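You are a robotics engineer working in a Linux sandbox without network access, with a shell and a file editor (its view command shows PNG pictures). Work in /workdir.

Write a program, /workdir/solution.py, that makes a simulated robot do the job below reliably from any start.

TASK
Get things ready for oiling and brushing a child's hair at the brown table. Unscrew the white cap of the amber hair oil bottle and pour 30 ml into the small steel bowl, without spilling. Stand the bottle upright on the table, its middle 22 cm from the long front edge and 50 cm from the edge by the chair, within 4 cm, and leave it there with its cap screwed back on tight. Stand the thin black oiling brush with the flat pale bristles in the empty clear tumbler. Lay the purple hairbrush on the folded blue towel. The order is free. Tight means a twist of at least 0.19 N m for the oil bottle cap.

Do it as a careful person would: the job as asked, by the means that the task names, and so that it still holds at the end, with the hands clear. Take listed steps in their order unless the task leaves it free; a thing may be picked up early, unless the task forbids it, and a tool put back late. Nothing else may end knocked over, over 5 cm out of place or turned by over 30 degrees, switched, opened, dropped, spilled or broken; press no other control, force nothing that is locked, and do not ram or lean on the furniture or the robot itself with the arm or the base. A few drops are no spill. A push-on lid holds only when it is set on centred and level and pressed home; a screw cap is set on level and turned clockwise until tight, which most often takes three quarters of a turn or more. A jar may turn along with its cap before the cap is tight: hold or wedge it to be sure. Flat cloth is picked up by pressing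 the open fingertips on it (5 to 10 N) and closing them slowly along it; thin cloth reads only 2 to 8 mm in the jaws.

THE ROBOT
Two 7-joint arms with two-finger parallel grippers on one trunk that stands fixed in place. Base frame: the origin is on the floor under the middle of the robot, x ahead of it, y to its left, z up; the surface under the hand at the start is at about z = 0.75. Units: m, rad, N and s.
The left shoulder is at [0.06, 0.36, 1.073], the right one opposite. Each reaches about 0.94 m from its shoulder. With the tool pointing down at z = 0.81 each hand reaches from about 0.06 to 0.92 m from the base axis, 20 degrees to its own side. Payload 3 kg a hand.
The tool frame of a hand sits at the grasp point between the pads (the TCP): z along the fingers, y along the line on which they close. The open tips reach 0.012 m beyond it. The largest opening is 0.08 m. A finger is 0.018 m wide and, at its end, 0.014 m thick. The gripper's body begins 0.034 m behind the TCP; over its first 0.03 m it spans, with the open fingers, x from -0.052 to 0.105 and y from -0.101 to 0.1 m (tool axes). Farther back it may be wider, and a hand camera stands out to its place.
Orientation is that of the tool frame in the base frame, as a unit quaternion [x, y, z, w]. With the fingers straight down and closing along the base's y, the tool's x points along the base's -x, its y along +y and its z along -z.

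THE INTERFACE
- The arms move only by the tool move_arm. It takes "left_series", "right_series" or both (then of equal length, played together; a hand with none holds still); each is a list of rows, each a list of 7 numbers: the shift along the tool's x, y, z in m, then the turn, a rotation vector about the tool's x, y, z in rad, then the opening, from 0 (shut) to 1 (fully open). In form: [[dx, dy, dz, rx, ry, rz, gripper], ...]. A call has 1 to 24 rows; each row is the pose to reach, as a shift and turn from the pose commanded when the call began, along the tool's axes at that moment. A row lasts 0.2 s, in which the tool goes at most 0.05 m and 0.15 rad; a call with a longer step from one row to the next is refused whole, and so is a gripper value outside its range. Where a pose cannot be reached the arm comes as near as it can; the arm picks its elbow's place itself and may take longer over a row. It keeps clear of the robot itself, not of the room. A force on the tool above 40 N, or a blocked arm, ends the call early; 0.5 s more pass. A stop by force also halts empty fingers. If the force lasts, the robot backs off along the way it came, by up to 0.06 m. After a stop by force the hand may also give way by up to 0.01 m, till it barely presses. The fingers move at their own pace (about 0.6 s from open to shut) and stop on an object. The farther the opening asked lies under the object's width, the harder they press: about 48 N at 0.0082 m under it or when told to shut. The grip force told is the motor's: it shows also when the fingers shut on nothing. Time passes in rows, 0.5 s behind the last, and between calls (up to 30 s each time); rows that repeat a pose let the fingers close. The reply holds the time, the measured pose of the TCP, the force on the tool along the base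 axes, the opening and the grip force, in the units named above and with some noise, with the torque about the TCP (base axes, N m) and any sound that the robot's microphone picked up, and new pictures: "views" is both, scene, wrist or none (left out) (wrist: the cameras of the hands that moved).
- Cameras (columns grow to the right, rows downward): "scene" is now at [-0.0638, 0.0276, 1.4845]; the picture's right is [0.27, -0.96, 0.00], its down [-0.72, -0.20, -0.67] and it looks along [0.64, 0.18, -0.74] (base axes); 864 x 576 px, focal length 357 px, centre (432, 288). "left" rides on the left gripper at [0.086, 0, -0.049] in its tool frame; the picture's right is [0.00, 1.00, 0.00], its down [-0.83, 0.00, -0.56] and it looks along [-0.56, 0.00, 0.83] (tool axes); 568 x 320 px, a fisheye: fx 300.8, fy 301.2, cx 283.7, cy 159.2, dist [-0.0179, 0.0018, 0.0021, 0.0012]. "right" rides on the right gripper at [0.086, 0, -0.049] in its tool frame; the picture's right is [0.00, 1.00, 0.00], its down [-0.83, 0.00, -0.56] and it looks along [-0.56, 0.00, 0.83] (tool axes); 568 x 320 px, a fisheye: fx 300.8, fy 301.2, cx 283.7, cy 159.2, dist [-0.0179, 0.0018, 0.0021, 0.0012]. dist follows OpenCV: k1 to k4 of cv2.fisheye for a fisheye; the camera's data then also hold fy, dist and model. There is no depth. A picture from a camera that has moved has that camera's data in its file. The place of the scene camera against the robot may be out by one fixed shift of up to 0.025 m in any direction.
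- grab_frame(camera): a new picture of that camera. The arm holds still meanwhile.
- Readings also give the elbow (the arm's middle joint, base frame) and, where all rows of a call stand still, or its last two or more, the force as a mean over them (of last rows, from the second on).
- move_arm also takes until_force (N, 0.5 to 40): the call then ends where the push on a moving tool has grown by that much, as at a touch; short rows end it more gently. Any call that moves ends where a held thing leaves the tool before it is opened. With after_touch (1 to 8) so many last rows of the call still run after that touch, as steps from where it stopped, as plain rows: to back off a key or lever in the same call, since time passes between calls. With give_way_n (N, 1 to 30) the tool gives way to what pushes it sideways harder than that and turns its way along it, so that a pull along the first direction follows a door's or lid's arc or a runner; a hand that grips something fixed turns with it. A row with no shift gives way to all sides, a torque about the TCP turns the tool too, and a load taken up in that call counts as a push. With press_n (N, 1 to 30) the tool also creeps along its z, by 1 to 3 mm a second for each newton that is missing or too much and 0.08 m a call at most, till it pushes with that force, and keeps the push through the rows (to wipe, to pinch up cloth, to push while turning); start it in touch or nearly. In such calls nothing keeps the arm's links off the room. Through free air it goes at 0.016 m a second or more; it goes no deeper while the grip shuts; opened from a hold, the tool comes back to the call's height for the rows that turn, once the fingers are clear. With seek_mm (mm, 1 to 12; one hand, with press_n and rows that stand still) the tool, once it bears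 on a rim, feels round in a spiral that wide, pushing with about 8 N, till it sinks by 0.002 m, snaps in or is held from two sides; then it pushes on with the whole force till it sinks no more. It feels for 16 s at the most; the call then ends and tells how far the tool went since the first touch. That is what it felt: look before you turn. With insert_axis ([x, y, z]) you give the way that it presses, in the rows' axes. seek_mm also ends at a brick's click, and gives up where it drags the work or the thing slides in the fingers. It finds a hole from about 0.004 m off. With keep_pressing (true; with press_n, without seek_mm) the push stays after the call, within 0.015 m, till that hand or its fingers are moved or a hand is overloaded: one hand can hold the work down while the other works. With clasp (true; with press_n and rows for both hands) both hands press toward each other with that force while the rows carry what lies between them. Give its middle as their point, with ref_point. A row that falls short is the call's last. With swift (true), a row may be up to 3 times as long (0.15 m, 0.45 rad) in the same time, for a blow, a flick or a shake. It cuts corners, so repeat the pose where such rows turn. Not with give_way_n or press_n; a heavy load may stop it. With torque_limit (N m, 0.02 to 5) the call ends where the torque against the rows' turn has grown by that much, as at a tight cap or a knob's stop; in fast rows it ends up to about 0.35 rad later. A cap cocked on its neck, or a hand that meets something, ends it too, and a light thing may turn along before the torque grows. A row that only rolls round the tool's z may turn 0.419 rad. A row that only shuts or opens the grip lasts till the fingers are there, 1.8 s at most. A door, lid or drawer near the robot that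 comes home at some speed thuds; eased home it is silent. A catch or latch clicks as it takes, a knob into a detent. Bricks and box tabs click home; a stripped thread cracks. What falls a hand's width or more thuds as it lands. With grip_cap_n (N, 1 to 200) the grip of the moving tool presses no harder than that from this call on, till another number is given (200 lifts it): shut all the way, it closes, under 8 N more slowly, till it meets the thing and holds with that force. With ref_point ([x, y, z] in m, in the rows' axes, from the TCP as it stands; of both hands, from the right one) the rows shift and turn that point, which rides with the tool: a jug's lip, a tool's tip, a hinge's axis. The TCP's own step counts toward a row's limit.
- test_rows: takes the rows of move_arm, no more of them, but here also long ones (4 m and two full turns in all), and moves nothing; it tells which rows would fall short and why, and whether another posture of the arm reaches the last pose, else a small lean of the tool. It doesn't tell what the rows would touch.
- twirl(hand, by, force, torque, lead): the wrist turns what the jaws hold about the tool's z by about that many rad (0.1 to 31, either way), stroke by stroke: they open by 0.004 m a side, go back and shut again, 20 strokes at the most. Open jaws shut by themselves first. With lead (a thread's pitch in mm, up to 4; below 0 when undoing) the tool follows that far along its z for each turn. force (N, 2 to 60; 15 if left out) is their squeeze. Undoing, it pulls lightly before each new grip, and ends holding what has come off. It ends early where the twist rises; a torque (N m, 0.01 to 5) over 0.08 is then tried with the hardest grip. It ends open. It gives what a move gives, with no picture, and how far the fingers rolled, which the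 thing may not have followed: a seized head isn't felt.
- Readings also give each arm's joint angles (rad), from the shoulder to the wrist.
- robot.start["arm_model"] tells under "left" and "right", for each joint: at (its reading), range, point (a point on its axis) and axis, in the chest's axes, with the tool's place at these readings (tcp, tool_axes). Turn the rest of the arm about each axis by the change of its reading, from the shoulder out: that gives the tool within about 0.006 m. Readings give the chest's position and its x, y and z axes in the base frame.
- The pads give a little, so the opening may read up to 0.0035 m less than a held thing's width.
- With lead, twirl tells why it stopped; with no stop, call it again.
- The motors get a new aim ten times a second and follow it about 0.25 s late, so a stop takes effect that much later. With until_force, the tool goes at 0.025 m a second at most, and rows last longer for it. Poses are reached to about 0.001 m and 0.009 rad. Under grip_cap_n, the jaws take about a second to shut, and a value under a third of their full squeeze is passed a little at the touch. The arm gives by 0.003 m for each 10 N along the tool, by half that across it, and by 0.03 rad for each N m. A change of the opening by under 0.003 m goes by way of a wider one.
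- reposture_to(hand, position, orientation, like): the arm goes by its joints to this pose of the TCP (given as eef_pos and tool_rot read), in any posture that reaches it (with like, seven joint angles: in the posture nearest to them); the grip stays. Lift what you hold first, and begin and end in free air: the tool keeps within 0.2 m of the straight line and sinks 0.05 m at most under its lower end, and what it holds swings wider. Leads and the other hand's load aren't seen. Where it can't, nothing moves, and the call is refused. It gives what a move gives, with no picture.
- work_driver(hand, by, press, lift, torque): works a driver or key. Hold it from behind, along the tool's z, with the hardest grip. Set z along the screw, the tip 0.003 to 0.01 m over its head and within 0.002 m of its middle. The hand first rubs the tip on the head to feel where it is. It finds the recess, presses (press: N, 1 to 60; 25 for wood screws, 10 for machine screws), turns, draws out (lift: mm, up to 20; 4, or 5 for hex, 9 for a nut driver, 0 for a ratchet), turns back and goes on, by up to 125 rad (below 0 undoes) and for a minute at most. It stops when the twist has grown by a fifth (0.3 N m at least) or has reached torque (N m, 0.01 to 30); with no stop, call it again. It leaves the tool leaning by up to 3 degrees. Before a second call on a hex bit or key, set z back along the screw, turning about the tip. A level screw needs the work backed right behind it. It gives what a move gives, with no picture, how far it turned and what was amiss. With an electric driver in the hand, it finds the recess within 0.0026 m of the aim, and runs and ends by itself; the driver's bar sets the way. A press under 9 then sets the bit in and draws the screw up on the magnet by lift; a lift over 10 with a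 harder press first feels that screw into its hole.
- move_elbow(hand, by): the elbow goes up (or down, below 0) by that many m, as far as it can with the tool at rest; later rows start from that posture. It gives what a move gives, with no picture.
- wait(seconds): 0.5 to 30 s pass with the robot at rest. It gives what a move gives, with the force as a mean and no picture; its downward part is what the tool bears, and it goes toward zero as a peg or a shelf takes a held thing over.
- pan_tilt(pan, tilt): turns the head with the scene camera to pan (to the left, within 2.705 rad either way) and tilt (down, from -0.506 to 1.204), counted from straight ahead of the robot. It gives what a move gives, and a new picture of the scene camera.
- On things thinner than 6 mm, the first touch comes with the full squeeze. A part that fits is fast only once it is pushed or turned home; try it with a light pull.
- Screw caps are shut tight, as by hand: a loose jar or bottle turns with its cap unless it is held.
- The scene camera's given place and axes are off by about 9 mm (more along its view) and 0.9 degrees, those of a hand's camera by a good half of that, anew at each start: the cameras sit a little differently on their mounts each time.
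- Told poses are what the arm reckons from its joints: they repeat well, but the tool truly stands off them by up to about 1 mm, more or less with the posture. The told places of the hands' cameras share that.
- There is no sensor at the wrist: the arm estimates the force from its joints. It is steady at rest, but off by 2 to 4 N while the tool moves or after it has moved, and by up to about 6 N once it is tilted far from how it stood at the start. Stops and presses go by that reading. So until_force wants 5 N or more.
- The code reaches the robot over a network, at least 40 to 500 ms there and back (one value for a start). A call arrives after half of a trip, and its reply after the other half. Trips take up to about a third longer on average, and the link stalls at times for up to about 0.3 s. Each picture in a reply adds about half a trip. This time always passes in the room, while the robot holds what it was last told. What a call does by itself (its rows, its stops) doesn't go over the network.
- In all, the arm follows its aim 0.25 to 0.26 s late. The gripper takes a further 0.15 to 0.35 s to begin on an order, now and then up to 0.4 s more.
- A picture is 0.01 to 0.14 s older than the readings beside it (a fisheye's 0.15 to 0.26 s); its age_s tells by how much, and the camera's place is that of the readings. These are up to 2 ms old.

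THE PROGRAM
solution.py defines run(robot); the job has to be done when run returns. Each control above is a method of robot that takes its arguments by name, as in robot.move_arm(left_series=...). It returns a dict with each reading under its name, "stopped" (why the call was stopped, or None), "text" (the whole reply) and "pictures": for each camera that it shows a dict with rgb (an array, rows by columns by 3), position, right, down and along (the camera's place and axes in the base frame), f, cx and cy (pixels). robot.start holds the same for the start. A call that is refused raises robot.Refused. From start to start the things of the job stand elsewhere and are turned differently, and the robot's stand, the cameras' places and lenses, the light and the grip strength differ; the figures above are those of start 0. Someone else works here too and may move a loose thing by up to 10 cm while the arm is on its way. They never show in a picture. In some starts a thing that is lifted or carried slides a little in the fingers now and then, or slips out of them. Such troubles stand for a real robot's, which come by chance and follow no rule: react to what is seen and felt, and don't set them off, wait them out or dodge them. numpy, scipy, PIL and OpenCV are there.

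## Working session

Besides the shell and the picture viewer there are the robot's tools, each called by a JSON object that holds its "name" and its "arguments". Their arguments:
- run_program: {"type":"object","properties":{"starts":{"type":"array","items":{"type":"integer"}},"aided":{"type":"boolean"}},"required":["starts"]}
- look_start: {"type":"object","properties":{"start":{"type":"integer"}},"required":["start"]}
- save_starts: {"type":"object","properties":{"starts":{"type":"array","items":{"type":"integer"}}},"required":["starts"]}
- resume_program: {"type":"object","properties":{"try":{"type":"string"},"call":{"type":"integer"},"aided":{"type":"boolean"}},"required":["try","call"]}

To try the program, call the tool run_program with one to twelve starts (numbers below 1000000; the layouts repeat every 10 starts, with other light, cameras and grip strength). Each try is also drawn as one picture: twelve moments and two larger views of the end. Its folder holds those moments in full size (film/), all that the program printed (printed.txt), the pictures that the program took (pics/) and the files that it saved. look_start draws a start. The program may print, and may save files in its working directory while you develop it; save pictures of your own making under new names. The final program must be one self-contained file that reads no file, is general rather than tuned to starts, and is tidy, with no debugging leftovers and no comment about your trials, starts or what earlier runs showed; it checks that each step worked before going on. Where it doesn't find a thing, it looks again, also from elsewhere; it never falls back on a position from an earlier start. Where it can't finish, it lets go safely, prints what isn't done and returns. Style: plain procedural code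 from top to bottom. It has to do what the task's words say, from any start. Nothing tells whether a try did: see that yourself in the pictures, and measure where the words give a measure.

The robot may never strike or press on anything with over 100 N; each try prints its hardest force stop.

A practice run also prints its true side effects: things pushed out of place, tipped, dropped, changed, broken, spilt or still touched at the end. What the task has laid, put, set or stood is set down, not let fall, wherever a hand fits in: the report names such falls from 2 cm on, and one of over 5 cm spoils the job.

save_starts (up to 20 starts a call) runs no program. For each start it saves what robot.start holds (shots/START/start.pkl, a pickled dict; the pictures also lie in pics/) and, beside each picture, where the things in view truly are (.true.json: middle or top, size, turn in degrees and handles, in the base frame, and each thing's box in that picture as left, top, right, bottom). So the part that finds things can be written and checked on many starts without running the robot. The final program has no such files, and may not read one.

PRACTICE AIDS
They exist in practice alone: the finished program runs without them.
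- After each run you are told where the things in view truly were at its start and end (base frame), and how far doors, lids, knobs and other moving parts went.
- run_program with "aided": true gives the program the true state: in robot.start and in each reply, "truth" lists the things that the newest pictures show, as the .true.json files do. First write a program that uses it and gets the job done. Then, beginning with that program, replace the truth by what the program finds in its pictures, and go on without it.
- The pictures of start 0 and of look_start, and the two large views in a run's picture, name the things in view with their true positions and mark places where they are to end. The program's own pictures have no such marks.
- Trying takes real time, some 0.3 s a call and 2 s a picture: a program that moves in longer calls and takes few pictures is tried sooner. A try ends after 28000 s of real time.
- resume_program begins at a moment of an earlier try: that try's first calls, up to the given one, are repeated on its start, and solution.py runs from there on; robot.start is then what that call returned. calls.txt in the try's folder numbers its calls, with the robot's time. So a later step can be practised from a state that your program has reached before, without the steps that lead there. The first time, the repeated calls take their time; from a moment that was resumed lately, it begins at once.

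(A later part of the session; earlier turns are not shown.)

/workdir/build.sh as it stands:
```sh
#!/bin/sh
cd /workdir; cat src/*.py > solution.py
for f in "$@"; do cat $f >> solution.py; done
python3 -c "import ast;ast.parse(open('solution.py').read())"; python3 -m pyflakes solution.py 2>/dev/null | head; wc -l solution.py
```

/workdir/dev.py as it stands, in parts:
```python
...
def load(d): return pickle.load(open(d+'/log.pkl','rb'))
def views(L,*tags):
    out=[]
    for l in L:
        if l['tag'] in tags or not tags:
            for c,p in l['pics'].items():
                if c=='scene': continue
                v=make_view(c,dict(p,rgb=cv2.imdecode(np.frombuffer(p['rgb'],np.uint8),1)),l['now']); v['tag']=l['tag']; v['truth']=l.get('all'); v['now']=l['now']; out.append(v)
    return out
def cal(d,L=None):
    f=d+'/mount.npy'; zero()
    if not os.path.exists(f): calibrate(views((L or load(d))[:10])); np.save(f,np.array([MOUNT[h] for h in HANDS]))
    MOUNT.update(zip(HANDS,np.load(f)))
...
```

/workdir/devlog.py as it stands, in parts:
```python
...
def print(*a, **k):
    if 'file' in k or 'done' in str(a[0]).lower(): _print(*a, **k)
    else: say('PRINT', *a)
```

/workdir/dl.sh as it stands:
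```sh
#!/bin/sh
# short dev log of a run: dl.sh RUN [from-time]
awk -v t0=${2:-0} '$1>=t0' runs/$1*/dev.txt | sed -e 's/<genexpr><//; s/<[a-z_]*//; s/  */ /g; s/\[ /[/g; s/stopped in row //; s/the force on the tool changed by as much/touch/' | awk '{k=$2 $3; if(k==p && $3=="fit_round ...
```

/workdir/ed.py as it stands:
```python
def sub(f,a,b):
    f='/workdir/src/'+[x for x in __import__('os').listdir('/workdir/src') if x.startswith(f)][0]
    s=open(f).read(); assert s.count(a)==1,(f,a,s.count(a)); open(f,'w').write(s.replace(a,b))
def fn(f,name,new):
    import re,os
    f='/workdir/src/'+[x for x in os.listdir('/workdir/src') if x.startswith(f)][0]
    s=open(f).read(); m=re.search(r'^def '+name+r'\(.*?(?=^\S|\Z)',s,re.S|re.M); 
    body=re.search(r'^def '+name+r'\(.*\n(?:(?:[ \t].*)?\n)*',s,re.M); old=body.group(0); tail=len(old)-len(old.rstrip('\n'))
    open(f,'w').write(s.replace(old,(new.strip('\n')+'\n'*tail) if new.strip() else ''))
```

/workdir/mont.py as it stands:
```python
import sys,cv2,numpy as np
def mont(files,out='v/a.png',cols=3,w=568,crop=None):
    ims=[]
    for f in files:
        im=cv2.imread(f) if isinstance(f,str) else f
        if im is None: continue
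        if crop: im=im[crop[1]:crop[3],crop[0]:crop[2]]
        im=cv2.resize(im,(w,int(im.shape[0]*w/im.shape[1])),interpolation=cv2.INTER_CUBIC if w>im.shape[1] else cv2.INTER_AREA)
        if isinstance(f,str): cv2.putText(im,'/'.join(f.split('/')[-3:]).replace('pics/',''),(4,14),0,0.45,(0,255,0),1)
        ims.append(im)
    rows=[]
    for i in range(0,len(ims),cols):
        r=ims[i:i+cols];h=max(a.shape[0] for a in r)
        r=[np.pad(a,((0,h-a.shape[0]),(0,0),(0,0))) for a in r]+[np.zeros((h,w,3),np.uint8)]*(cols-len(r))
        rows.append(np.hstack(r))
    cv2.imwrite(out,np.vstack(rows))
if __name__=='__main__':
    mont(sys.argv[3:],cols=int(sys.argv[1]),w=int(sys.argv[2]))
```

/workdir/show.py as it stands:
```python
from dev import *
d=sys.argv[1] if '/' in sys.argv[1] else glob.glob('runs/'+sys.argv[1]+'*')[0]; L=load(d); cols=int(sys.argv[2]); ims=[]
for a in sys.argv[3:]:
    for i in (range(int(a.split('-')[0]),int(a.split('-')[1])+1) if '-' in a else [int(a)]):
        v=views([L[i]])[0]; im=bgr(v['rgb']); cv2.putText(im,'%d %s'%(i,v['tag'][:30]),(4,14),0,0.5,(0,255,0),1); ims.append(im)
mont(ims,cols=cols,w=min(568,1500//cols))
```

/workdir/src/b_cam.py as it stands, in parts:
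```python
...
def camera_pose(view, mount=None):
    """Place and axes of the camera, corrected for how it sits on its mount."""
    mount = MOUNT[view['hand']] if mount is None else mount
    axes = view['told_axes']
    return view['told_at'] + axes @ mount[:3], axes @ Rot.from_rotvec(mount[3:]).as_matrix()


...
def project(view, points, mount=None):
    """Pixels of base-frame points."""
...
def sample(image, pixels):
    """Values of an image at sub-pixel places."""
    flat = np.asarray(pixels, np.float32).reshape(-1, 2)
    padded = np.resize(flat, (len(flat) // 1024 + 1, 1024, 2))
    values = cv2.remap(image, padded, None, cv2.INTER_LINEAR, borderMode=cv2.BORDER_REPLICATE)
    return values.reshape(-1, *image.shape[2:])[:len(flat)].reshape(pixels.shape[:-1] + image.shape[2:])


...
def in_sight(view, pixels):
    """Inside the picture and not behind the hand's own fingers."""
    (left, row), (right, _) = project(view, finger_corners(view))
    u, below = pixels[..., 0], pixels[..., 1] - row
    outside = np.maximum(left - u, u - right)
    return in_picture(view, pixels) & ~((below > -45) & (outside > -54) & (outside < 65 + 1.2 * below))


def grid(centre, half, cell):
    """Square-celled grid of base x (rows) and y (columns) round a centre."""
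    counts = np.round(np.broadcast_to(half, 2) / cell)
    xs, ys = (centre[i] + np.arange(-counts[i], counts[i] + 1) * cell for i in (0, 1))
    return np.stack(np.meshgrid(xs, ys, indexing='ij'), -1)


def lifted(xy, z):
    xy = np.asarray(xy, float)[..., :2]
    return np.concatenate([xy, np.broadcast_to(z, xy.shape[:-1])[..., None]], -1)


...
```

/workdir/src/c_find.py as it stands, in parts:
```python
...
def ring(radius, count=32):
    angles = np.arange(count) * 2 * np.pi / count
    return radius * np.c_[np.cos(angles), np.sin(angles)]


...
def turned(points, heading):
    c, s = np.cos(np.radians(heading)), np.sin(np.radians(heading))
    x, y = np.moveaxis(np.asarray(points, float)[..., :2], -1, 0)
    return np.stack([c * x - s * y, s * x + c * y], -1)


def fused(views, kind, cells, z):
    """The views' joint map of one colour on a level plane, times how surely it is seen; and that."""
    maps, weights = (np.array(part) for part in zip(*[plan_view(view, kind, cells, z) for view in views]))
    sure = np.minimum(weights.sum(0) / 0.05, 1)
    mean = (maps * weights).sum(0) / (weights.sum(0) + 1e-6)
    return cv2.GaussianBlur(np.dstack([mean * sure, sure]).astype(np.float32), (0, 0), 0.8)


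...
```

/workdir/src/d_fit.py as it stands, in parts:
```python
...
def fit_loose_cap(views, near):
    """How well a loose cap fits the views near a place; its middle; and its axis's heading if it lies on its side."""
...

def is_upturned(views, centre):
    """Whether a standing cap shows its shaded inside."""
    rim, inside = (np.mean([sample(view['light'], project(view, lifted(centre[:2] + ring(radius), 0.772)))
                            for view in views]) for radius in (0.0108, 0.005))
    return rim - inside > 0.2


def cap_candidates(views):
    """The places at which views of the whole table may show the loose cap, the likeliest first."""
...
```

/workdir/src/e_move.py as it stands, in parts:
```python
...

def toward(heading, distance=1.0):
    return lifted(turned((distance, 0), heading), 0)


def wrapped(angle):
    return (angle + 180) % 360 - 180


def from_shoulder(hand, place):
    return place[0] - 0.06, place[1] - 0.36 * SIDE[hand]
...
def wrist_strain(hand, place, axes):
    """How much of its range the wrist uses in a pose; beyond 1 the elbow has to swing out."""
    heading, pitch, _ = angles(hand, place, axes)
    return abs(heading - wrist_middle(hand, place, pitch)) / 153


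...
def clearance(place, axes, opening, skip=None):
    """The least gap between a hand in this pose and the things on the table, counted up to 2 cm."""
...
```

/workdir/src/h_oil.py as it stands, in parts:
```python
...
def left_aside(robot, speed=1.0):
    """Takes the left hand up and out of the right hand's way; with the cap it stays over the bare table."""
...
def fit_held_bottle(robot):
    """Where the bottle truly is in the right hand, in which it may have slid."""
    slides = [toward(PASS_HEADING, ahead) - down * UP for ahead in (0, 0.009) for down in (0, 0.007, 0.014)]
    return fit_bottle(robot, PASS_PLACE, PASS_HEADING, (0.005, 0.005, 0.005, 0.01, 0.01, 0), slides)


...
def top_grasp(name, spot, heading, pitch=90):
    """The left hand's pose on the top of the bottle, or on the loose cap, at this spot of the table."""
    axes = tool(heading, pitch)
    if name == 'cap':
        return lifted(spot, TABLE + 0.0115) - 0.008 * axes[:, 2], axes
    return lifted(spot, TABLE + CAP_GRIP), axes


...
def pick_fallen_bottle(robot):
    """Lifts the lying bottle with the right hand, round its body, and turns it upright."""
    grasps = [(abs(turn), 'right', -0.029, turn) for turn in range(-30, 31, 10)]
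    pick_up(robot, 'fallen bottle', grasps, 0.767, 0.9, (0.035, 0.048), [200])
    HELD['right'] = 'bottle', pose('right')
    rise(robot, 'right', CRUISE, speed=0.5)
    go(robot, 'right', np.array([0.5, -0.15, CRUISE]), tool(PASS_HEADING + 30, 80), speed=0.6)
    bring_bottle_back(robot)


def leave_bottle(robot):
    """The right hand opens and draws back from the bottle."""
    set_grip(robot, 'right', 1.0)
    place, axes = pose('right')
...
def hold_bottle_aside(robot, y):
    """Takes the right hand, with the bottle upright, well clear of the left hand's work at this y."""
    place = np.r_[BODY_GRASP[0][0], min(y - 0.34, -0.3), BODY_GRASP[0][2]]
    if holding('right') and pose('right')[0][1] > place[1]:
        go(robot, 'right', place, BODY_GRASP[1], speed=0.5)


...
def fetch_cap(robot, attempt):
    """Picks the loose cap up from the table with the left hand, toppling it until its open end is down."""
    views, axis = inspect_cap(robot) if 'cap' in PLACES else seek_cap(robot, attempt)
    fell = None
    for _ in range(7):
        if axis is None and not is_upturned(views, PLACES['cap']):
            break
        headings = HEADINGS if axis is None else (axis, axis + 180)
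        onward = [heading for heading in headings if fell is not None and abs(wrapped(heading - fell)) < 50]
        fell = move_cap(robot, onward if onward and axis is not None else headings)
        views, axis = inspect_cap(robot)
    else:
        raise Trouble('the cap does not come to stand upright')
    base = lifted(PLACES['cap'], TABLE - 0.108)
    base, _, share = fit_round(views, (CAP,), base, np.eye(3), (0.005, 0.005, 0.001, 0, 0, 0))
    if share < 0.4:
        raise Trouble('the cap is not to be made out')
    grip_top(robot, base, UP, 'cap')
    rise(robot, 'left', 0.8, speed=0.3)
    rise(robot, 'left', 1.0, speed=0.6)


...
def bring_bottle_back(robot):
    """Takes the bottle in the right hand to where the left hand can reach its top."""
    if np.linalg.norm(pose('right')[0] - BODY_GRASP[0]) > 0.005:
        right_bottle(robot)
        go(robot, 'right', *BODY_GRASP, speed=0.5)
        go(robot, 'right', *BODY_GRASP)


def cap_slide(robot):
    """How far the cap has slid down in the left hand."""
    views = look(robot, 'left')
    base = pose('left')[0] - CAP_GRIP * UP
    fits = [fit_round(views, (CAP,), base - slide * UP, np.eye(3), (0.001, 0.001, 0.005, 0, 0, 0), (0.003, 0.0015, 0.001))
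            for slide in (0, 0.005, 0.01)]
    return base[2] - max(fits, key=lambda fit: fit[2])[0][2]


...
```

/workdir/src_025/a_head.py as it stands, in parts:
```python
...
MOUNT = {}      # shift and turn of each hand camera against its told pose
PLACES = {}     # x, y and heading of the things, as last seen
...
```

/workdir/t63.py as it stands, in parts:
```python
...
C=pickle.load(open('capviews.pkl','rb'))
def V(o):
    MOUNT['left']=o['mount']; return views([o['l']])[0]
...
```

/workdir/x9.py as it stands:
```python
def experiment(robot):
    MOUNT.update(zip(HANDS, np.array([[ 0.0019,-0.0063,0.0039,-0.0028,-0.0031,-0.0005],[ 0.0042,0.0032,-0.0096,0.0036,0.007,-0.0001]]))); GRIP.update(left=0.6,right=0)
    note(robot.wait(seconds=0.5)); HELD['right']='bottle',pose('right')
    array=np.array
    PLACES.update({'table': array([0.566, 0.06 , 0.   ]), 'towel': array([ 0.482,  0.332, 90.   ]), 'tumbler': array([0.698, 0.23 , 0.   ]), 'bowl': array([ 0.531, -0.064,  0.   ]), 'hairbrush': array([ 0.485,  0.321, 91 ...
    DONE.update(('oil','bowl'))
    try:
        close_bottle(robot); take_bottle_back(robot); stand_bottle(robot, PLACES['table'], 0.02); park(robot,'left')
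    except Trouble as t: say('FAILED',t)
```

```bash
cd /workdir; W=150 ./dl.sh 026_start19 | grep -v "choose\|fit_loose_cap cap_cand\|fit_loose_cap <\|bare_spot" | head -120
```

```text
 379.2 #0 fit_loose_cap locate_cap 0.00 [0.51 0.09 0. ] None err [-14. -105.] 82 
 379.2 PRINT Trouble: the cap is not to be made out
 436.1 #6 fit_loose_cap locate_cap 1.00 [0.523 0.196 0. ] None err [-1. 1.] 82 
 446.6 #8 fit_loose_cap locate_cap 1.00 [0.523 0.196 0. ] None err [-1. 1.] 82 
 453.7 #8 lower move_cap False z 0.7682 aim 0.7676 
 455.4 #8 set_grip take left 0.00 -> 0.0239 36.1N 
 469.1 STOP lower 18 (left hand): the force on the tool changed by as muc [] [0.4804, 0.0904, 0.7684] [0.4889, -0.3397, 0.9473]
 469.1 #8 lower set_cap_down True z 0.7684 aim 0.7600 
 481.6 #9 fit_loose_cap locate_cap 1.00 [0.482 0.093 0. ] None err [-3. 3.] 163 
 490.1 #11 fit_loose_cap locate_cap 0.96 [0.484 0.092 0. ] None err [-1. 2.] 163 
 490.1 #11 fit_round fetch_cap [0.4841 0.0916 0.7595] tilt [0. 0.] q 0.88 err [-0.9 1.6 -1.5] 
 496.6 #11 lower grip_top False z 0.7636 aim 0.7635 
 498.3 #11 set_grip take left 0.00 -> 0.0242 36.0N 
 512.8 #12 fit_round cap_slide [0.5109 0.0404 1.0823] tilt [0. 0.] q 0.31 err [1.9 2.4 -3.7] 
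 512.8 #12 cap_slide screw_cap_on 0.0031 
 521.1 #14 fit_round fit_bottle [0.49 -0.0197 1.0342] tilt [0.1 -0.2] q 0.62 err [0. 1.3 -1.8] 
 526.6 STOP lower 11 (left hand): the force on the tool changed by as muc [] [0.4901, -0.0201, 1.0511] [0.489, -0.015, 0.9459]
 526.6 #14 lower screw_cap_on True z 1.0511 aim 1.0373 
 580.4 #14 lower grip_top False z 1.0383 aim 1.0382 
 582.8 #14 set_grip take left 0.00 -> 0.0242 35.8N 
 592.5 STOP unscrew_cap it has come off its thread and is still held ['rolled: -4.712'] [0.489, -0.0202, 1.0453] [0.4889, -0.0151, 0.9457]
 603.3 #15 fit_round cap_slide [0.5092 0.039 1.086 ] tilt [0. 0.] q 0.33 err [0.2 -1. -14. ] 
 603.3 #15 cap_slide screw_cap_on 0.0008 
 611.7 #17 fit_round fit_bottle [0.4901 -0.0201 1.0327] tilt [-0.1 -0.1] q 0.61 err [0.1 0.9 -1.3] 
 618.8 STOP lower 18 (left hand): the force on the tool changed by as muc [] [0.4904, -0.02, 1.0365] [0.4889, -0.0157, 0.9442]
 618.8 #17 lower screw_cap_on True z 1.0365 aim 1.0326 
 669.2 #17 lower grip_top False z 1.0360 aim 1.0359 
 671.1 #17 set_grip take left 0.00 -> 0.0239 36.4N 
 680.8 STOP unscrew_cap it has come off its thread and is still held ['rolled: -4.887'] [0.4909, -0.0207, 1.0432] [0.4888, -0.0158, 0.9441]
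 691.8 #18 cap_slide screw_cap_on 0.0008 
 700.1 #20 fit_round fit_bottle [0.49 -0.0204 1.031 ] tilt [0.2 -0.3] q 0.65 err [-0. 0.6 -2. ] 
 707.5 STOP lower 18 (left hand): the force on the tool changed by as muc [] [0.4904, -0.0206, 1.0348] [0.4888, -0.0158, 0.9429]
 707.5 #20 lower screw_cap_on True z 1.0348 aim 1.0318 
 758.4 #20 lower grip_top False z 1.0351 aim 1.0350 
 760.5 #20 set_grip take left 0.00 -> 0.0239 36.3N 
 770.2 STOP unscrew_cap it has come off its thread and is still held ['rolled: -4.887'] [0.4902, -0.0198, 1.0427] [0.4888, -0.0159, 0.9428]
 781.1 #21 cap_slide screw_cap_on 0.0019 
 789.5 #23 fit_round fit_bottle [0.4903 -0.0205 1.0302] tilt [0.4 -0.2] q 0.69 err [0.3 1.5 -0.8] 
 796.4 #23 lower screw_cap_on False z 1.0342 aim 1.0321 
 798.1 PRINT Trouble: the cap does not go back on
 814.2 #24 lower set_cap_down False z 0.7613 aim 0.7600 
 826.7 #25 fit_loose_cap locate_cap 0.99 [0.599 0.075 0. ] None err [-1. 4.] 28 
 835.2 #27 fit_loose_cap locate_cap 0.96 [0.599 0.073 0. ] None err [-1. 2.] 28 
 835.2 #27 fit_round fetch_cap [0.5991 0.0722 0.7599] tilt [0. 0.] q 0.78 err [-0.9 1.2 -1.1] 
 842.0 #27 lower grip_top False z 0.7638 aim 0.7639 
 843.9 #27 set_grip take left 0.00 -> 0.0242 36.4N 
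 857.0 #28 fit_round cap_slide [0.5105 0.0401 1.0852] tilt [0. 0.] q 0.39 err [0.5 1.1 -1.8] 
 857.0 #28 cap_slide screw_cap_on 0.0005 
 865.4 #30 fit_round fit_bottle [0.4907 -0.0193 1.0342] tilt [-0. -0.3] q 0.66 err [-0.3 0.7 -1.8] 
 870.6 STOP lower 10 (left hand): the force on the tool changed by as muc [] [0.4906, -0.0194, 1.0508] [0.4894, -0.0146, 0.9459]
 870.6 #30 lower screw_cap_on True z 1.0508 aim 1.0347 
 874.1 #31 fit_round cap_slide [0.51 0.0404 1.0847] tilt [0. 0.] q 0.46 err [1. 1.4 -2.3] 
 874.1 #31 cap_slide screw_cap_on 0.0008 
 882.5 #33 fit_round fit_bottle [0.4903 -0.0197 1.0327] tilt [-0. -0.3] q 0.61 err [-0.7 1.3 -1.3] 
 887.8 STOP lower 11 (left hand): the force on the tool changed by as muc [] [0.4905, -0.0196, 1.0493] [0.4895, -0.015, 0.9443]
 887.8 #33 lower screw_cap_on True z 1.0493 aim 1.0335 
 891.5 #34 fit_round cap_slide [0.5083 0.0391 1.0833] tilt [0. 0.] q 0.31 err [-1.7 1.1 -3.7] 
 891.5 #34 cap_slide screw_cap_on 0.0028 
 900.0 #36 fit_round fit_bottle [0.4904 -0.02 1.0309] tilt [0.2 -0.3] q 0.69 err [-0.6 1. -2.1] 
 905.5 STOP lower 11 (left hand): the force on the tool changed by as muc [] [0.4907, -0.0204, 1.0481] [0.4896, -0.0155, 0.9431]
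 905.5 #36 lower screw_cap_on True z 1.0481 aim 1.0338 
 909.1 #37 fit_round cap_slide [0.5106 0.0399 1.0847] tilt [0. 0.] q 0.38 err [1.6 1.9 -2.3] 
 909.1 #37 cap_slide screw_cap_on 0.0015 
 917.4 #39 fit_round fit_bottle [0.4903 -0.0204 1.0299] tilt [0. -0.4] q 0.54 err [-0.7 0.6 -1.1] 
 922.9 STOP lower 11 (left hand): the force on the tool changed by as muc [] [0.4905, -0.0208, 1.0465] [0.4896, -0.0159, 0.9416]
 922.9 #39 lower screw_cap_on True z 1.0465 aim 1.0314 
 924.4 PRINT Trouble: the cap does not go back on
 941.5 STOP lower 21 (left hand): the force on the tool changed by as muc [] [0.6013, 0.065, 0.7633] [0.4895, -0.2999, 0.9469]
 941.5 #40 lower set_cap_down True z 0.7633 aim 0.7600 
 954.4 #41 fit_loose_cap locate_cap 0.99 [0.6 0.067 0. ] None err [-1. 4.] 29 
 962.9 #43 fit_loose_cap locate_cap 0.96 [0.601 0.065 0. ] None err [0. 2.] 29 
 962.9 #43 fit_round fetch_cap [0.6003 0.0649 0.7596] tilt [0. 0.] q 0.84 err [-0.7 1.9 -1.4] 
 969.6 #43 lower grip_top False z 0.7636 aim 0.7636 
 971.5 #43 set_grip take left 0.00 -> 0.0242 36.0N 
 984.9 #44 fit_round cap_slide [0.51 0.0398 1.0854] tilt [0. 0.] q 0.37 err [1. 1.8 -1.6] 
 984.9 #44 cap_slide screw_cap_on 0.0001 
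 993.3 #46 fit_round fit_bottle [0.4904 -0.0208 1.0332] tilt [0.2 -0.2] q 0.70 err [0.4 0.2 -1.8] 
 998.6 STOP lower 10 (left hand): the force on the tool changed by as muc [] [0.4901, -0.0209, 1.0502] [0.4892, -0.0151, 0.9455]
 998.6 #46 lower screw_cap_on True z 1.0502 aim 1.0333 
1002.0 #47 fit_round cap_slide [0.5116 0.0399 1.0849] tilt [0. 0.] q 0.35 err [1.6 1.9 -2.1] 
1002.0 #47 cap_slide screw_cap_on 0.0008 
1010.4 #49 fit_round fit_bottle [0.4899 -0.0199 1.0323] tilt [0. -0.3] q 0.63 err [-0.1 1.1 -1.7] 
1015.8 STOP lower 11 (left hand): the force on the tool changed by as muc [] [0.4906, -0.0204, 1.0488] [0.4892, -0.0155, 0.944]
1015.8 #49 lower screw_cap_on True z 1.0488 aim 1.0331 
1019.5 #50 fit_round cap_slide [0.5111 0.0406 1.0848] tilt [0. 0.] q 0.37 err [1.1 2.6 -3.2] 
1019.5 #50 cap_slide screw_cap_on 0.0025 
1027.8 #52 fit_round fit_bottle [0.4899 -0.0204 1.0307] tilt [0.1 -0.4] q 0.58 err [-0.1 0.6 -1.3] 
1033.5 STOP lower 12 (left hand): the force on the tool changed by as muc [] [0.4898, -0.0201, 1.0475] [0.4889, -0.0157, 0.9424]
1033.5 #52 lower screw_cap_on True z 1.0475 aim 1.0332 
1037.2 #53 fit_round cap_slide [0.5106 0.0401 1.0844] tilt [0. 0.] q 0.38 err [1.6 2.1 -3.6] 
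1037.2 #53 cap_slide screw_cap_on 0.0019 
1045.5 #55 fit_round fit_bottle [0.49 -0.0206 1.0296] tilt [-0. -0.3] q 0.57 err [-0. 1.4 -1.4] 
1050.8 STOP lower 10 (left hand): the force on the tool changed by as muc [] [0.4904, -0.0209, 1.0462] [0.4892, -0.0163, 0.9416]
1050.8 #55 lower screw_cap_on True z 1.0462 aim 1.0315 
1052.3 PRINT Trouble: the cap does not go back on
1069.5 STOP lower 21 (left hand): the force on the tool changed by as muc [] [0.6011, 0.0704, 0.763] [0.4897, -0.2999, 0.9472]
1069.5 #56 lower set_cap_down True z 0.7630 aim 0.7600 
1083.2 #57 fit_loose_cap locate_cap 1.00 [0.599 0.072 0. ] None err [-1. 4.] 29 
1091.7 #59 fit_loose_cap locate_cap 0.98 [0.6 0.07 0. ] None err [0. 2.] 29 
1091.7 #59 fit_round fetch_cap [0.5992 0.0698 0.7599] tilt [0. 0.] q 0.82 err [-0.8 1.8 -1.1] 
1098.3 #59 lower grip_top False z 0.7640 aim 0.7639 
1100.0 #59 set_grip take left 0.00 -> 0.0242 35.9N 
1113.2 #60 cap_slide screw_cap_on 0.0023 
1121.5 #62 fit_round fit_bottle [0.4908 -0.0202 1.0338] tilt [0.1 -0.3] q 0.60 err [-0.2 0.8 -1.2] 
1126.9 STOP lower 10 (left hand): the force on the tool changed by as muc [] [0.4911, -0.0209, 1.0514] [0.4898, -0.0153, 0.9458]
1126.9 #62 lower screw_cap_on True z 1.0514 aim 1.0355 
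1130.4 #63 fit_round cap_slide [0.5074 0.0394 1.0847] tilt [0. 0.] q 0.33 err [-1.6 0.4 -1.3] 
1130.4 #63 cap_slide screw_cap_on 0.0006 
1138.8 #65 fit_round fit_bottle [0.4904 -0.0207 1.0325] tilt [0.2 -0.3] q 0.70 err [-0.6 0.3 -1.5] 
1143.8 STOP lower 8 (left hand): touch [] [0.4899, -0.0207, 1.05] [0.4894, -0.0155, 0.9442]
1143.8 #65 lower screw_cap_on True z 1.0500 aim 1.0331 
1147.3 #66 fit_round cap_slide [0.5098 0.0397 1.0837] tilt [0. 0.] q 0.31 err [-0.2 0.7 -3.3] 
1147.3 #66 cap_slide screw_cap_on 0.0031 
1155.7 #68 fit_round fit_bottle [0.4907 -0.0204 1.031 ] tilt [-0.1 -0.3] q 0.57 err [-0.3 0.6 -2. ] 
1161.2 STOP lower 10 (left hand): the force on the tool changed by as muc [] [0.4912, -0.0211, 1.049] [0.4892, -0.0157, 0.9429]
1161.2 #68 lower screw_cap_on True z 1.0490 aim 1.0341 
1164.9 #69 cap_slide screw_cap_on 0.0036 
1173.2 #71 fit_round fit_bottle [0.4904 -0.0207 1.0302] tilt [-0.4 -0.4] q 0.53 err [-0.6 1.3 -0.8] 
1178.8 STOP lower 11 (left hand): the force on the tool changed by as muc [] [0.4903, -0.0206, 1.0473] [0.4894, -0.0159, 0.9416]
1178.8 #71 lower screw_cap_on True z 1.0473 aim 1.0338 
```

```bash
cd /workdir; python3 show.py 026_start19 3 6 9-12 15 25-27; python3 - <<'E'
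from dev import *
L=load('runs/026_start19'); cal('runs/025_start19')
for i in (9,10,11,12,15,18,25,26,27,28,42,43):
    t=L[i]['all']['oil bottle cap']; v=views([L[i]])[0]; c=np.array(t['centre'])
    print(i,t['centre'],t['tilt'],[round(float(sample(v['light'], project(v, lifted(c[:2] + ring(r), 0.772))).mean()),2) for r in (0.003,0.005,0.007,0.009,0.0108,0.012)])
E
```

```text
9 [0.485, 0.09, 0.761] 180 [0.02, 0.04, 0.07, 0.14, -0.04, -0.05]
10 [0.485, 0.09, 0.761] 180 [-0.15, -0.1, -0.03, 0.01, -0.22, -0.23]
11 [0.485, 0.09, 0.761] 180 [0.14, 0.13, 0.27, 0.15, 0.03, -0.02]
12 [0.509, 0.038, 1.086] 180 [0.05, 0.09, 0.11, 0.12, 0.12, 0.12]
15 [0.509, 0.04, 1.1] 180 [0.06, 0.09, 0.11, 0.11, 0.12, 0.12]
18 [0.509, 0.037, 1.1] 177 [0.05, 0.08, 0.1, 0.12, 0.12, 0.12]
25 [0.6, 0.071, 0.761] 180 [-0.21, -0.23, -0.19, -0.04, -0.17, -0.15]
26 [0.6, 0.071, 0.761] 180 [-0.05, -0.06, 0.02, 0.05, -0.12, -0.14]
27 [0.6, 0.071, 0.761] 180 [-0.0, 0.03, 0.07, 0.07, -0.08, -0.15]
28 [0.51, 0.039, 1.087] 179 [0.07, 0.09, 0.1, 0.11, 0.12, 0.13]
42 [0.601, 0.063, 0.761] 180 [-0.04, -0.05, 0.05, -0.01, -0.14, -0.16]
43 [0.601, 0.063, 0.761] 180 [0.02, 0.06, 0.17, -0.01, -0.06, -0.09]
```

View /workdir/v/a.png

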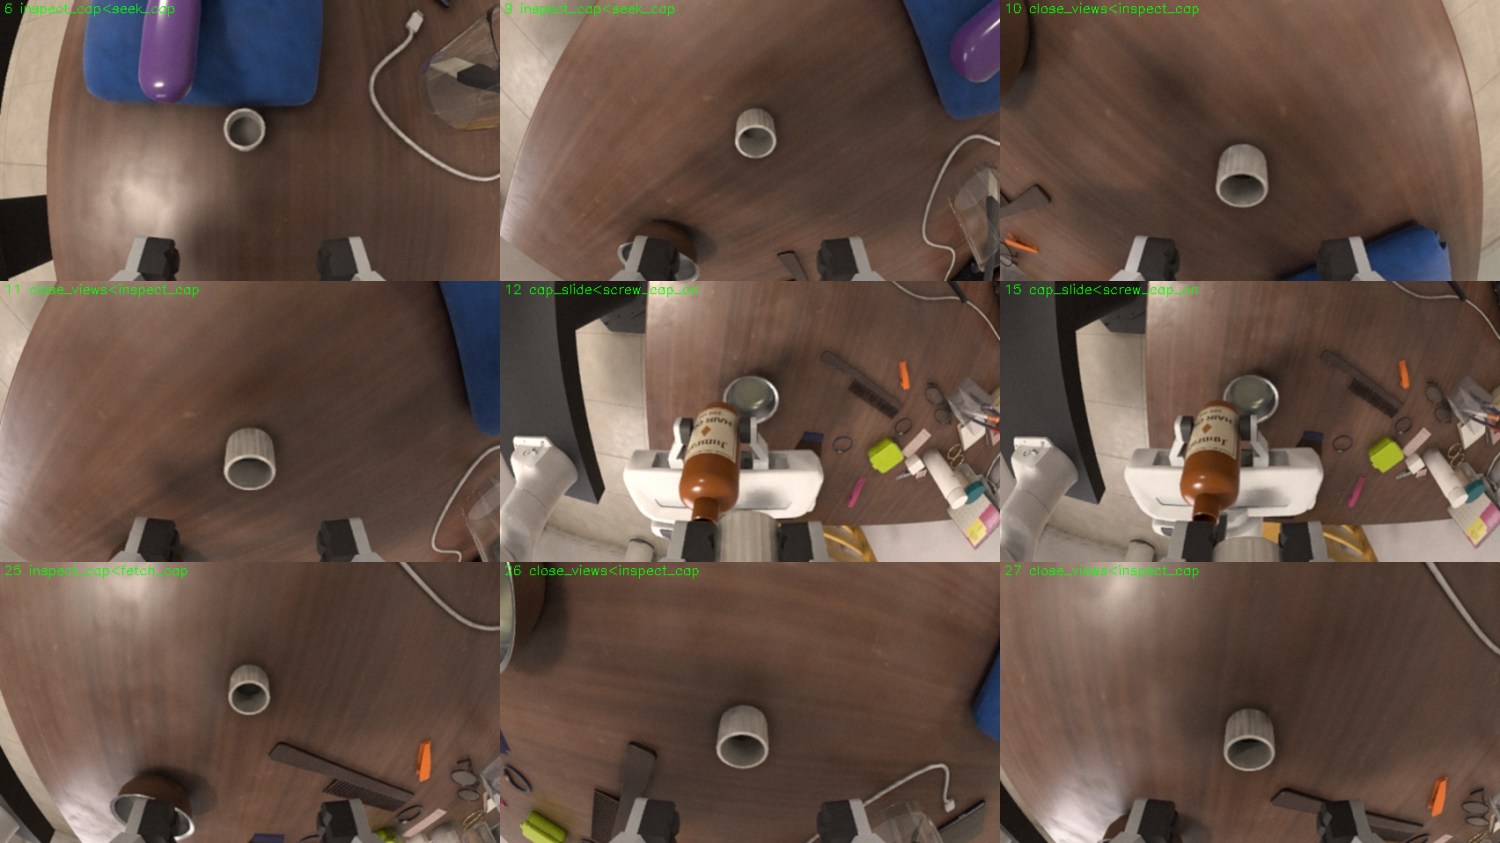

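```bash
cd /workdir; cat > t65.py <<'E'
from t63 import *
L=load('runs/026_start19'); cal('runs/025_start19')
for i in (6,8,9,10,11,25,26,27,41,42,43,57,58,59):
    C.append(dict(run='runs/026_start19',i=i,l=L[i],mount=MOUNT['left'].copy(),t=L[i]['all']['oil bottle cap']))
R={0:[],180:[]}
for o in C:
    if 'look_around' in o['l']['tag'] or (o['run'].endswith('start9') and o['i']>125) or o['t']['tilt']==90: continue
    v=V(o); c=np.array(o['t']['centre']); p=project(v,c)
    if not in_sight(v,p) or np.linalg.norm(camera_pose(v)[0]-c)>0.2: continue
    s,c,h=fit_loose_cap([v],c)
    f=lambda half: sample(v['light'],project(v,lifted(grid(c,half,0.0005),0.772)))
    R[o['t']['tilt']].append((round(float(np.percentile(f(0.009),95)-np.percentile(f(0.005),30)),2)))
for k in R: print(k,sorted(R[k]))
E
python3 t65.py; grep -h "lower screw_cap_on\|fit_round cap_slide" runs/02[45]*/dev.txt runs/019*/dev.txt | cut -c1-130
```

```text
 358.5 #87 fit_round cap_slide<screw_cap_on [0.4995 0.1601 1.0869] tilt [0. 0.] q 0.54 err [-0.5  1.1 -0.1] 
 372.6 #89 lower screw_cap_on<close_bottle True z 1.0408 aim 1.0346 
 559.8 #101 fit_round cap_slide<screw_cap_on [0.4995 0.16   1.0862] tilt [0. 0.] q 0.60 err [-0.5  1.   0.2] 
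 559.8 #101 fit_round cap_slide<screw_cap_on [0.4995 0.1599 1.0861] tilt [0. 0.] q 0.59 err [-0.5  0.9  0.1] 
 573.4 #103 lower screw_cap_on<close_bottle True z 1.0392 aim 1.0329 
 410.2 #81 fit_round cap_slide<screw_cap_on [0.5    0.1605 1.0858] tilt [0. 0.] q 0.65 err [-1.   1.5 -0.2] 
 410.2 #81 fit_round cap_slide<screw_cap_on [0.5    0.1604 1.0857] tilt [0. 0.] q 0.66 err [-1.   1.4 -0.3] 
 425.1 #83 lower screw_cap_on<close_bottle True z 1.0381 aim 1.0321 
 444.6 #73 fit_round cap_slide<screw_cap_on [0.5004 0.1604 1.0856] tilt [0. 0.] q 0.74 err [-0.6 -0.6 -0.4] 
 444.6 #73 fit_round cap_slide<screw_cap_on [0.5005 0.1602 1.0855] tilt [0. 0.] q 0.74 err [-0.5 -0.8 -0.5] 
 459.4 #75 lower screw_cap_on<close_bottle True z 1.0401 aim 1.0337 
 472.1 #70 fit_round cap_slide<screw_cap_on [0.5006 0.1606 1.0861] tilt [0. 0.] q 0.53 err [ 0.6 -0.4 -0.9] 
 472.1 #70 fit_round cap_slide<screw_cap_on [0.5006 0.1604 1.0859] tilt [0. 0.] q 0.55 err [ 0.6 -0.6 -1.1] 
 487.7 #72 lower screw_cap_on<close_bottle True z 1.0385 aim 1.0334 
 430.8 #60 fit_round cap_slide<screw_cap_on [0.4995 0.1613 1.0866] tilt [0. 0.] q 0.64 err [-0.5  0.3 -0.4] 
 430.8 #60 fit_round cap_slide<screw_cap_on [0.4994 0.1612 1.0866] tilt [0. 0.] q 0.62 err [-0.6  0.2 -0.4] 
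 446.6 #62 lower screw_cap_on<close_bottle True z 1.0407 aim 1.0339 
 418.7 #60 fit_round cap_slide<screw_cap_on [0.5001 0.1615 1.0862] tilt [0. 0.] q 0.76 err [ 0.1 -0.5  0.2] 
 418.7 #60 fit_round cap_slide<screw_cap_on [0.5001 0.1613 1.0861] tilt [0. 0.] q 0.76 err [ 0.1 -0.7  0.1] 
 434.3 #62 lower screw_cap_on<close_bottle True z 1.0402 aim 1.0341 
 403.1 #63 fit_round cap_slide<screw_cap_on [0.501  0.1612 1.0857] tilt [0. 0.] q 0.72 err [-0.   1.2  0.7] 
 403.1 #63 fit_round cap_slide<screw_cap_on [0.501  0.1611 1.0856] tilt [0. 0.] q 0.72 err [-0.   1.1  0.6] 
 418.5 #65 lower screw_cap_on<close_bottle True z 1.0406 aim 1.0335 Traceback (most recent call last):
  File "/workdir/t65.py", line 10, in <module>
    s,c,h=fit_loose_cap([v],c)
          ~~~~~~~~~~~~~^^^^^^^
  File "/workdir/src/d_fit.py", line 145, in fit_loose_cap
    axes = np.eye(3) if heading is None else np.c_[UP, np.cross(toward(heading), UP), toward(heading)]
                                                                ^^^^^^
NameError: name 'toward' is not defined
```

```bash
cd /workdir; python3 - <<'E'
from ed import *
fn('e','toward',''); fn('e','wrapped','')
sub('c',"""def fused(views""",'''def toward(heading, distance=1.0):
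    return lifted(turned((distance, 0), heading), 0)


def wrapped(angle):
    return (angle + 180) % 360 - 180


def fused(views''')
E
python3 t65.py
```

```text
0 [0.01, 0.01, 0.01, 0.01, 0.02, 0.02, 0.02, 0.02, 0.02, 0.02, 0.02, 0.02, 0.02, 0.02, 0.02, 0.03, 0.03, 0.03, 0.03, 0.04, 0.04, 0.04, 0.04, 0.04, 0.05, 0.05, 0.05, 0.05, 0.05, 0.06, 0.06, 0.06, 0.06, 0.06, 0.06, 0.06, 0.07, 0.07, 0.07, 0.08, 0.09, 0.09, 0.1, 0.1, 0.16]
180 [0.55, 0.57, 0.6, 0.63, 0.67, 0.7, 0.7, 0.71, 0.72, 0.82, 0.85, 0.87, 0.88, 1.17, 1.22, 1.26, 1.36]
```

```bash
cd /workdir; python3 - <<'E'
from ed import *
fn('d','is_upturned','''def is_upturned(views, centre):
    """Whether a standing cap shows its shaded inside, where an upright one is evenly white."""
    def light(half, percent):
        top = lifted(grid(centre, half, 0.0005), 0.772)
        return np.mean([np.percentile(sample(view['light'], project(view, top)), percent) for view in views])

    return light(0.009, 95) - light(0.005, 30) > 0.33
''')
sub('h',"""    bring_bottle_back(robot)
    for _ in range(4):
        left_aside(robot, speed=0.5)
        slide = cap_slide(robot)
        base, axis = fit_held_bottle(robot)
""","""    for _ in range(2):
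        slide = cap_slide(robot)
        bring_bottle_back(robot)
        base, axis = fit_held_bottle(robot)
""")
sub('h','''    """How far the cap has slid down in the left hand."""
''','''    """How far the cap has slid down in the left hand, as seen against the dark table."""
    left_aside(robot, speed=0.5)
    hold_bottle_aside(robot, 0)
''')
E
./build.sh devlog.py x9.py
```

```text
1743 solution.py
```

{"name": "resume_program", "arguments": {"try": "025_start19", "call": 216, "aided": true}}

```text
start 19: the program ran to its end; ended at 557 s after 106 calls; force stops 0; side effects: oil is still touched; picture: runs/027_start19/film.png
truly, at the start (base frame, m): hair oil bottle middle [0.581, 0.13, 0.811], turned -36.0 degrees; steel oil bowl middle [0.53, -0.07, 0.769], turned -90.0 degrees; table front strip top [0.478, 0.19, 0.75], turned -90.0 degrees; oiling brush middle [0.41, -0.18, 0.754], turned -177.0 degrees; tumbler middle [0.699, 0.231, 0.796], turned 17.0 degrees; hairbrush middle [0.392, 0.032, 0.77], turned 81.0 degrees; folded hand towel middle [0.49, 0.33, 0.777], turned -90.0 degrees; hair band middle [0.725, -0.153, 0.752]; oil bottle cap middle [0.581, 0.13, 0.869], turned -36.0 degrees; hair piece middle [0.66, -0.275, 0.753], its own corners [[0.641, -0.135, 0.753], [0.621, -0.375, 0.753], [0.693, -0.415, 0.753], [0.679, -0.135, 0.753]], 100% lying open; pin box lid middle [0.828, -0.158, 0.774], turned to -0.0 degrees (shut 0.0, open 115.0); pin box middle [0.828, -0.157, 0.76], turned -34.0 degrees; talc bottle cap middle [0.972, -0.153, 0.889], turned -36.0 degrees; section clip jaw middle [0.82, -0.29, 0.758], turned to -0.0 degrees (shut 0.0, open 26.0); dressing comb middle [0.72, -0.028, 0.752], turned -20.0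 degrees; section clip middle [0.82, -0.285, 0.751], turned -86.0 degrees
truly, at the end (base frame, m): hair oil bottle middle [0.491, -0.346, 0.978], turned -156.0 degrees; steel oil bowl middle [0.53, -0.07, 0.769], turned -90.0 degrees; table front strip top [0.478, 0.19, 0.75], turned -90.0 degrees; oiling brush middle [0.707, 0.209, 0.832], turned 111.0 degrees; tumbler middle [0.699, 0.231, 0.796], turned 17.0 degrees; hairbrush middle [0.486, 0.318, 0.825], turned 91.0 degrees; folded hand towel middle [0.49, 0.33, 0.777], turned -90.0 degrees; hair piece middle [0.66, -0.275, 0.753], its own corners [[0.641, -0.135, 0.753], [0.621, -0.375, 0.753], [0.693, -0.415, 0.753], [0.679, -0.135, 0.753]], 100% lying open; oil bottle cap middle [0.486, 0.091, 0.761], turned -163.0 degrees; hair band crimp middle [0.725, -0.169, 0.753], turned -90.0 degrees; hair band middle [0.725, -0.153, 0.752]; section clip jaw middle [0.82, -0.29, 0.758], turned to -0.0 degrees (shut 0.0, open 26.0); section clip middle [0.82, -0.285, 0.751], turned -86.0 degrees; charging plug middle [0.674, 0.295, 0.753], turned 141.0 degrees; pin box lid middle [0.828, -0.158, 0.774], turned to -0.0 degrees (shut 0.0, open 115.0); pin box middle [0.828, -0.157, 0.76], turned -34.0 degrees
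truly, parts that move: pin box lid turns from 0 (shut) to 115 (open) degrees: -0 at the start, -0 to -0 on the way, -0 at the end; section clip jaw turns from 0 (shut) to 26 (open) degrees: -0 at the start, -0 to -0 on the way, -0 at the end; orange hair clip jaw turns from 0 (shut) to 26 (open) degrees: -0 at the start, -0 to -0 on the way, -0 at the end; card wallet flap turns from 0 (shut) to 170 (open) degrees: -0 at the start, -0 to -0 on the way, -0 at the end; radio tuning knob turns from 0 (shut) to 270 (open) degrees: 0 at the start, 0 to 0 on the way, 0 at the end
```

```bash
cd /workdir; W=170 ./dl.sh 027_start19 | grep -v "fit_loose_cap cap_cand" | head -70
```

```text
 374.5 #-1 choose heading_at the cap 50 of 26 
 379.2 #0 fit_loose_cap locate_cap 0.00 [0.51 0.09 0. ] None err [-14. -105.] 82 
 379.2 PRINT Trouble: the cap is not to be made out
 411.3 #5 choose heading_at the cap 90 of 2 
 435.8 #6 fit_loose_cap locate_cap 1.00 [0.523 0.196 0. ] None err [-1. 1.] 82 
 441.1 #7 bare_spot cap_spot [0.48 0.09] 
 441.1 #7 choose heading_at the cap 10 of 7 
 441.1 #7 choose heading_at the cap 90 of 1 
 446.6 #8 fit_loose_cap locate_cap 1.00 [0.523 0.196 0. ] None err [-1. 1.] 82 
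 453.7 #8 lower move_cap False z 0.7677 aim 0.7676 
 455.4 #8 set_grip take left 0.00 -> 0.0239 36.5N 
 468.9 STOP lower 18 (left hand): the force on the tool changed by as muc [] [0.4809, 0.0908, 0.7673] [0.489, -0.3399, 0.9477]
 468.9 #8 lower set_cap_down True z 0.7673 aim 0.7600 
 472.1 #8 choose heading_at the cap 140 of 26 
 481.5 #9 fit_loose_cap locate_cap 1.00 [0.484 0.093 0. ] None err [-2. 2.] 163 
 490.0 #11 fit_loose_cap locate_cap 0.97 [0.485 0.092 0. ] None err [-1. 1.] 163 
 495.5 #12 bare_spot cap_spot [0.545 0.095] 
 495.5 PRINT Trouble: there is no clear way to the cap
 497.5 #12 choose heading_at the cap 90 of 26 
 501.5 #13 fit_loose_cap locate_cap 1.00 [0.486 0.094 0. ] None err [0. 3.] 163 
 510.1 #15 fit_loose_cap locate_cap 0.95 [0.486 0.092 0. ] None err [0. 1.] 163 
 514.9 #16 bare_spot cap_spot [0.545 0.095] 
 514.9 PRINT Trouble: there is no clear way to the cap
 516.9 #16 choose heading_at the cap 50 of 26 
 521.6 #17 fit_loose_cap locate_cap 0.97 [0.486 0.092 0. ] None err [0. 1.] 163 
 530.1 #19 fit_loose_cap locate_cap 0.95 [0.486 0.092 0. ] None err [0. 1.] 163 
 535.9 #20 bare_spot cap_spot [0.545 0.095] 
 535.9 PRINT Trouble: there is no clear way to the cap
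 537.8 #20 choose heading_at the cap 50 of 26 
 542.6 #21 fit_loose_cap locate_cap 0.98 [0.487 0.093 0. ] None err [1. 2.] 163 
 551.3 #23 fit_loose_cap locate_cap 0.96 [0.486 0.092 0. ] None err [0. 1.] 163 
 557.1 #24 bare_spot cap_spot [0.545 0.095] 
 557.1 PRINT Trouble: there is no clear way to the cap
 557.1 FAILED the bottle is still open
 557.1 END {'oil', 'bowl'}
```

```bash
cd /workdir; python3 - <<'E'
from dev import *
for f in 'efgh': exec(open(glob.glob(f'src/{f}_*.py')[0]).read())
array=np.array
PLACES.update({'towel': array([ 0.482,  0.332, 90.   ]), 'tumbler': array([0.698, 0.23 , 0.   ]), 'bowl': array([ 0.531, -0.064,  0.   ]), 'hairbrush': array([ 0.485,  0.321, 91.   ]), 'standing brush': array([0.698, 0.23 , 0.   ])})
for spot in ((0.545,0.095),(0.48,0.09)):
  for p in (114,50):
    print(p,[(h,round(1000*clearance(*top_grasp('cap',spot,h,p),0.7,'cap')),round(float(wrist_strain('left',*top_grasp('cap',spot,h,p))),1)) for h in range(-20,240,20)])
E
```

```text
114 [(-20, 2, 0.8), (0, -9, 0.7), (20, -22, 0.6), (40, -31, 0.4), (60, -23, 0.3), (80, -15, 0.2), (100, -16, 0.0), (120, -11, 0.1), (140, 4, 0.2), (160, 2, 0.4), (180, 15, 0.5), (200, 3, 0.6), (220, 19, 0.7)]
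50 [(-20, -4, 1.1), (0, 15, 1.1), (20, 1, 1.0), (40, 5, 0.8), (60, 14, 0.7), (80, 20, 0.6), (100, 17, 0.4), (120, 17, 0.3), (140, -2, 0.2), (160, 2, 0.0), (180, -33, 0.1), (200, -36, 0.2), (220, -48, 0.3)]
114 [(-20, 12, 0.8), (0, 10, 0.7), (20, 4, 0.5), (40, 2, 0.4), (60, -7, 0.3), (80, -16, 0.1), (100, -16, 0.0), (120, -4, 0.1), (140, 5, 0.2), (160, 8, 0.4), (180, 20, 0.5), (200, 18, 0.6), (220, 7, 0.8)]
50 [(-20, 0, 1.2), (0, 20, 1.1), (20, 19, 0.9), (40, 7, 0.8), (60, 4, 0.7), (80, 17, 0.5), (100, 20, 0.4), (120, 19, 0.3), (140, 19, 0.1), (160, 0, 0.0), (180, -4, 0.1), (200, -9, 0.2), (220, -8, 0.4)]
```

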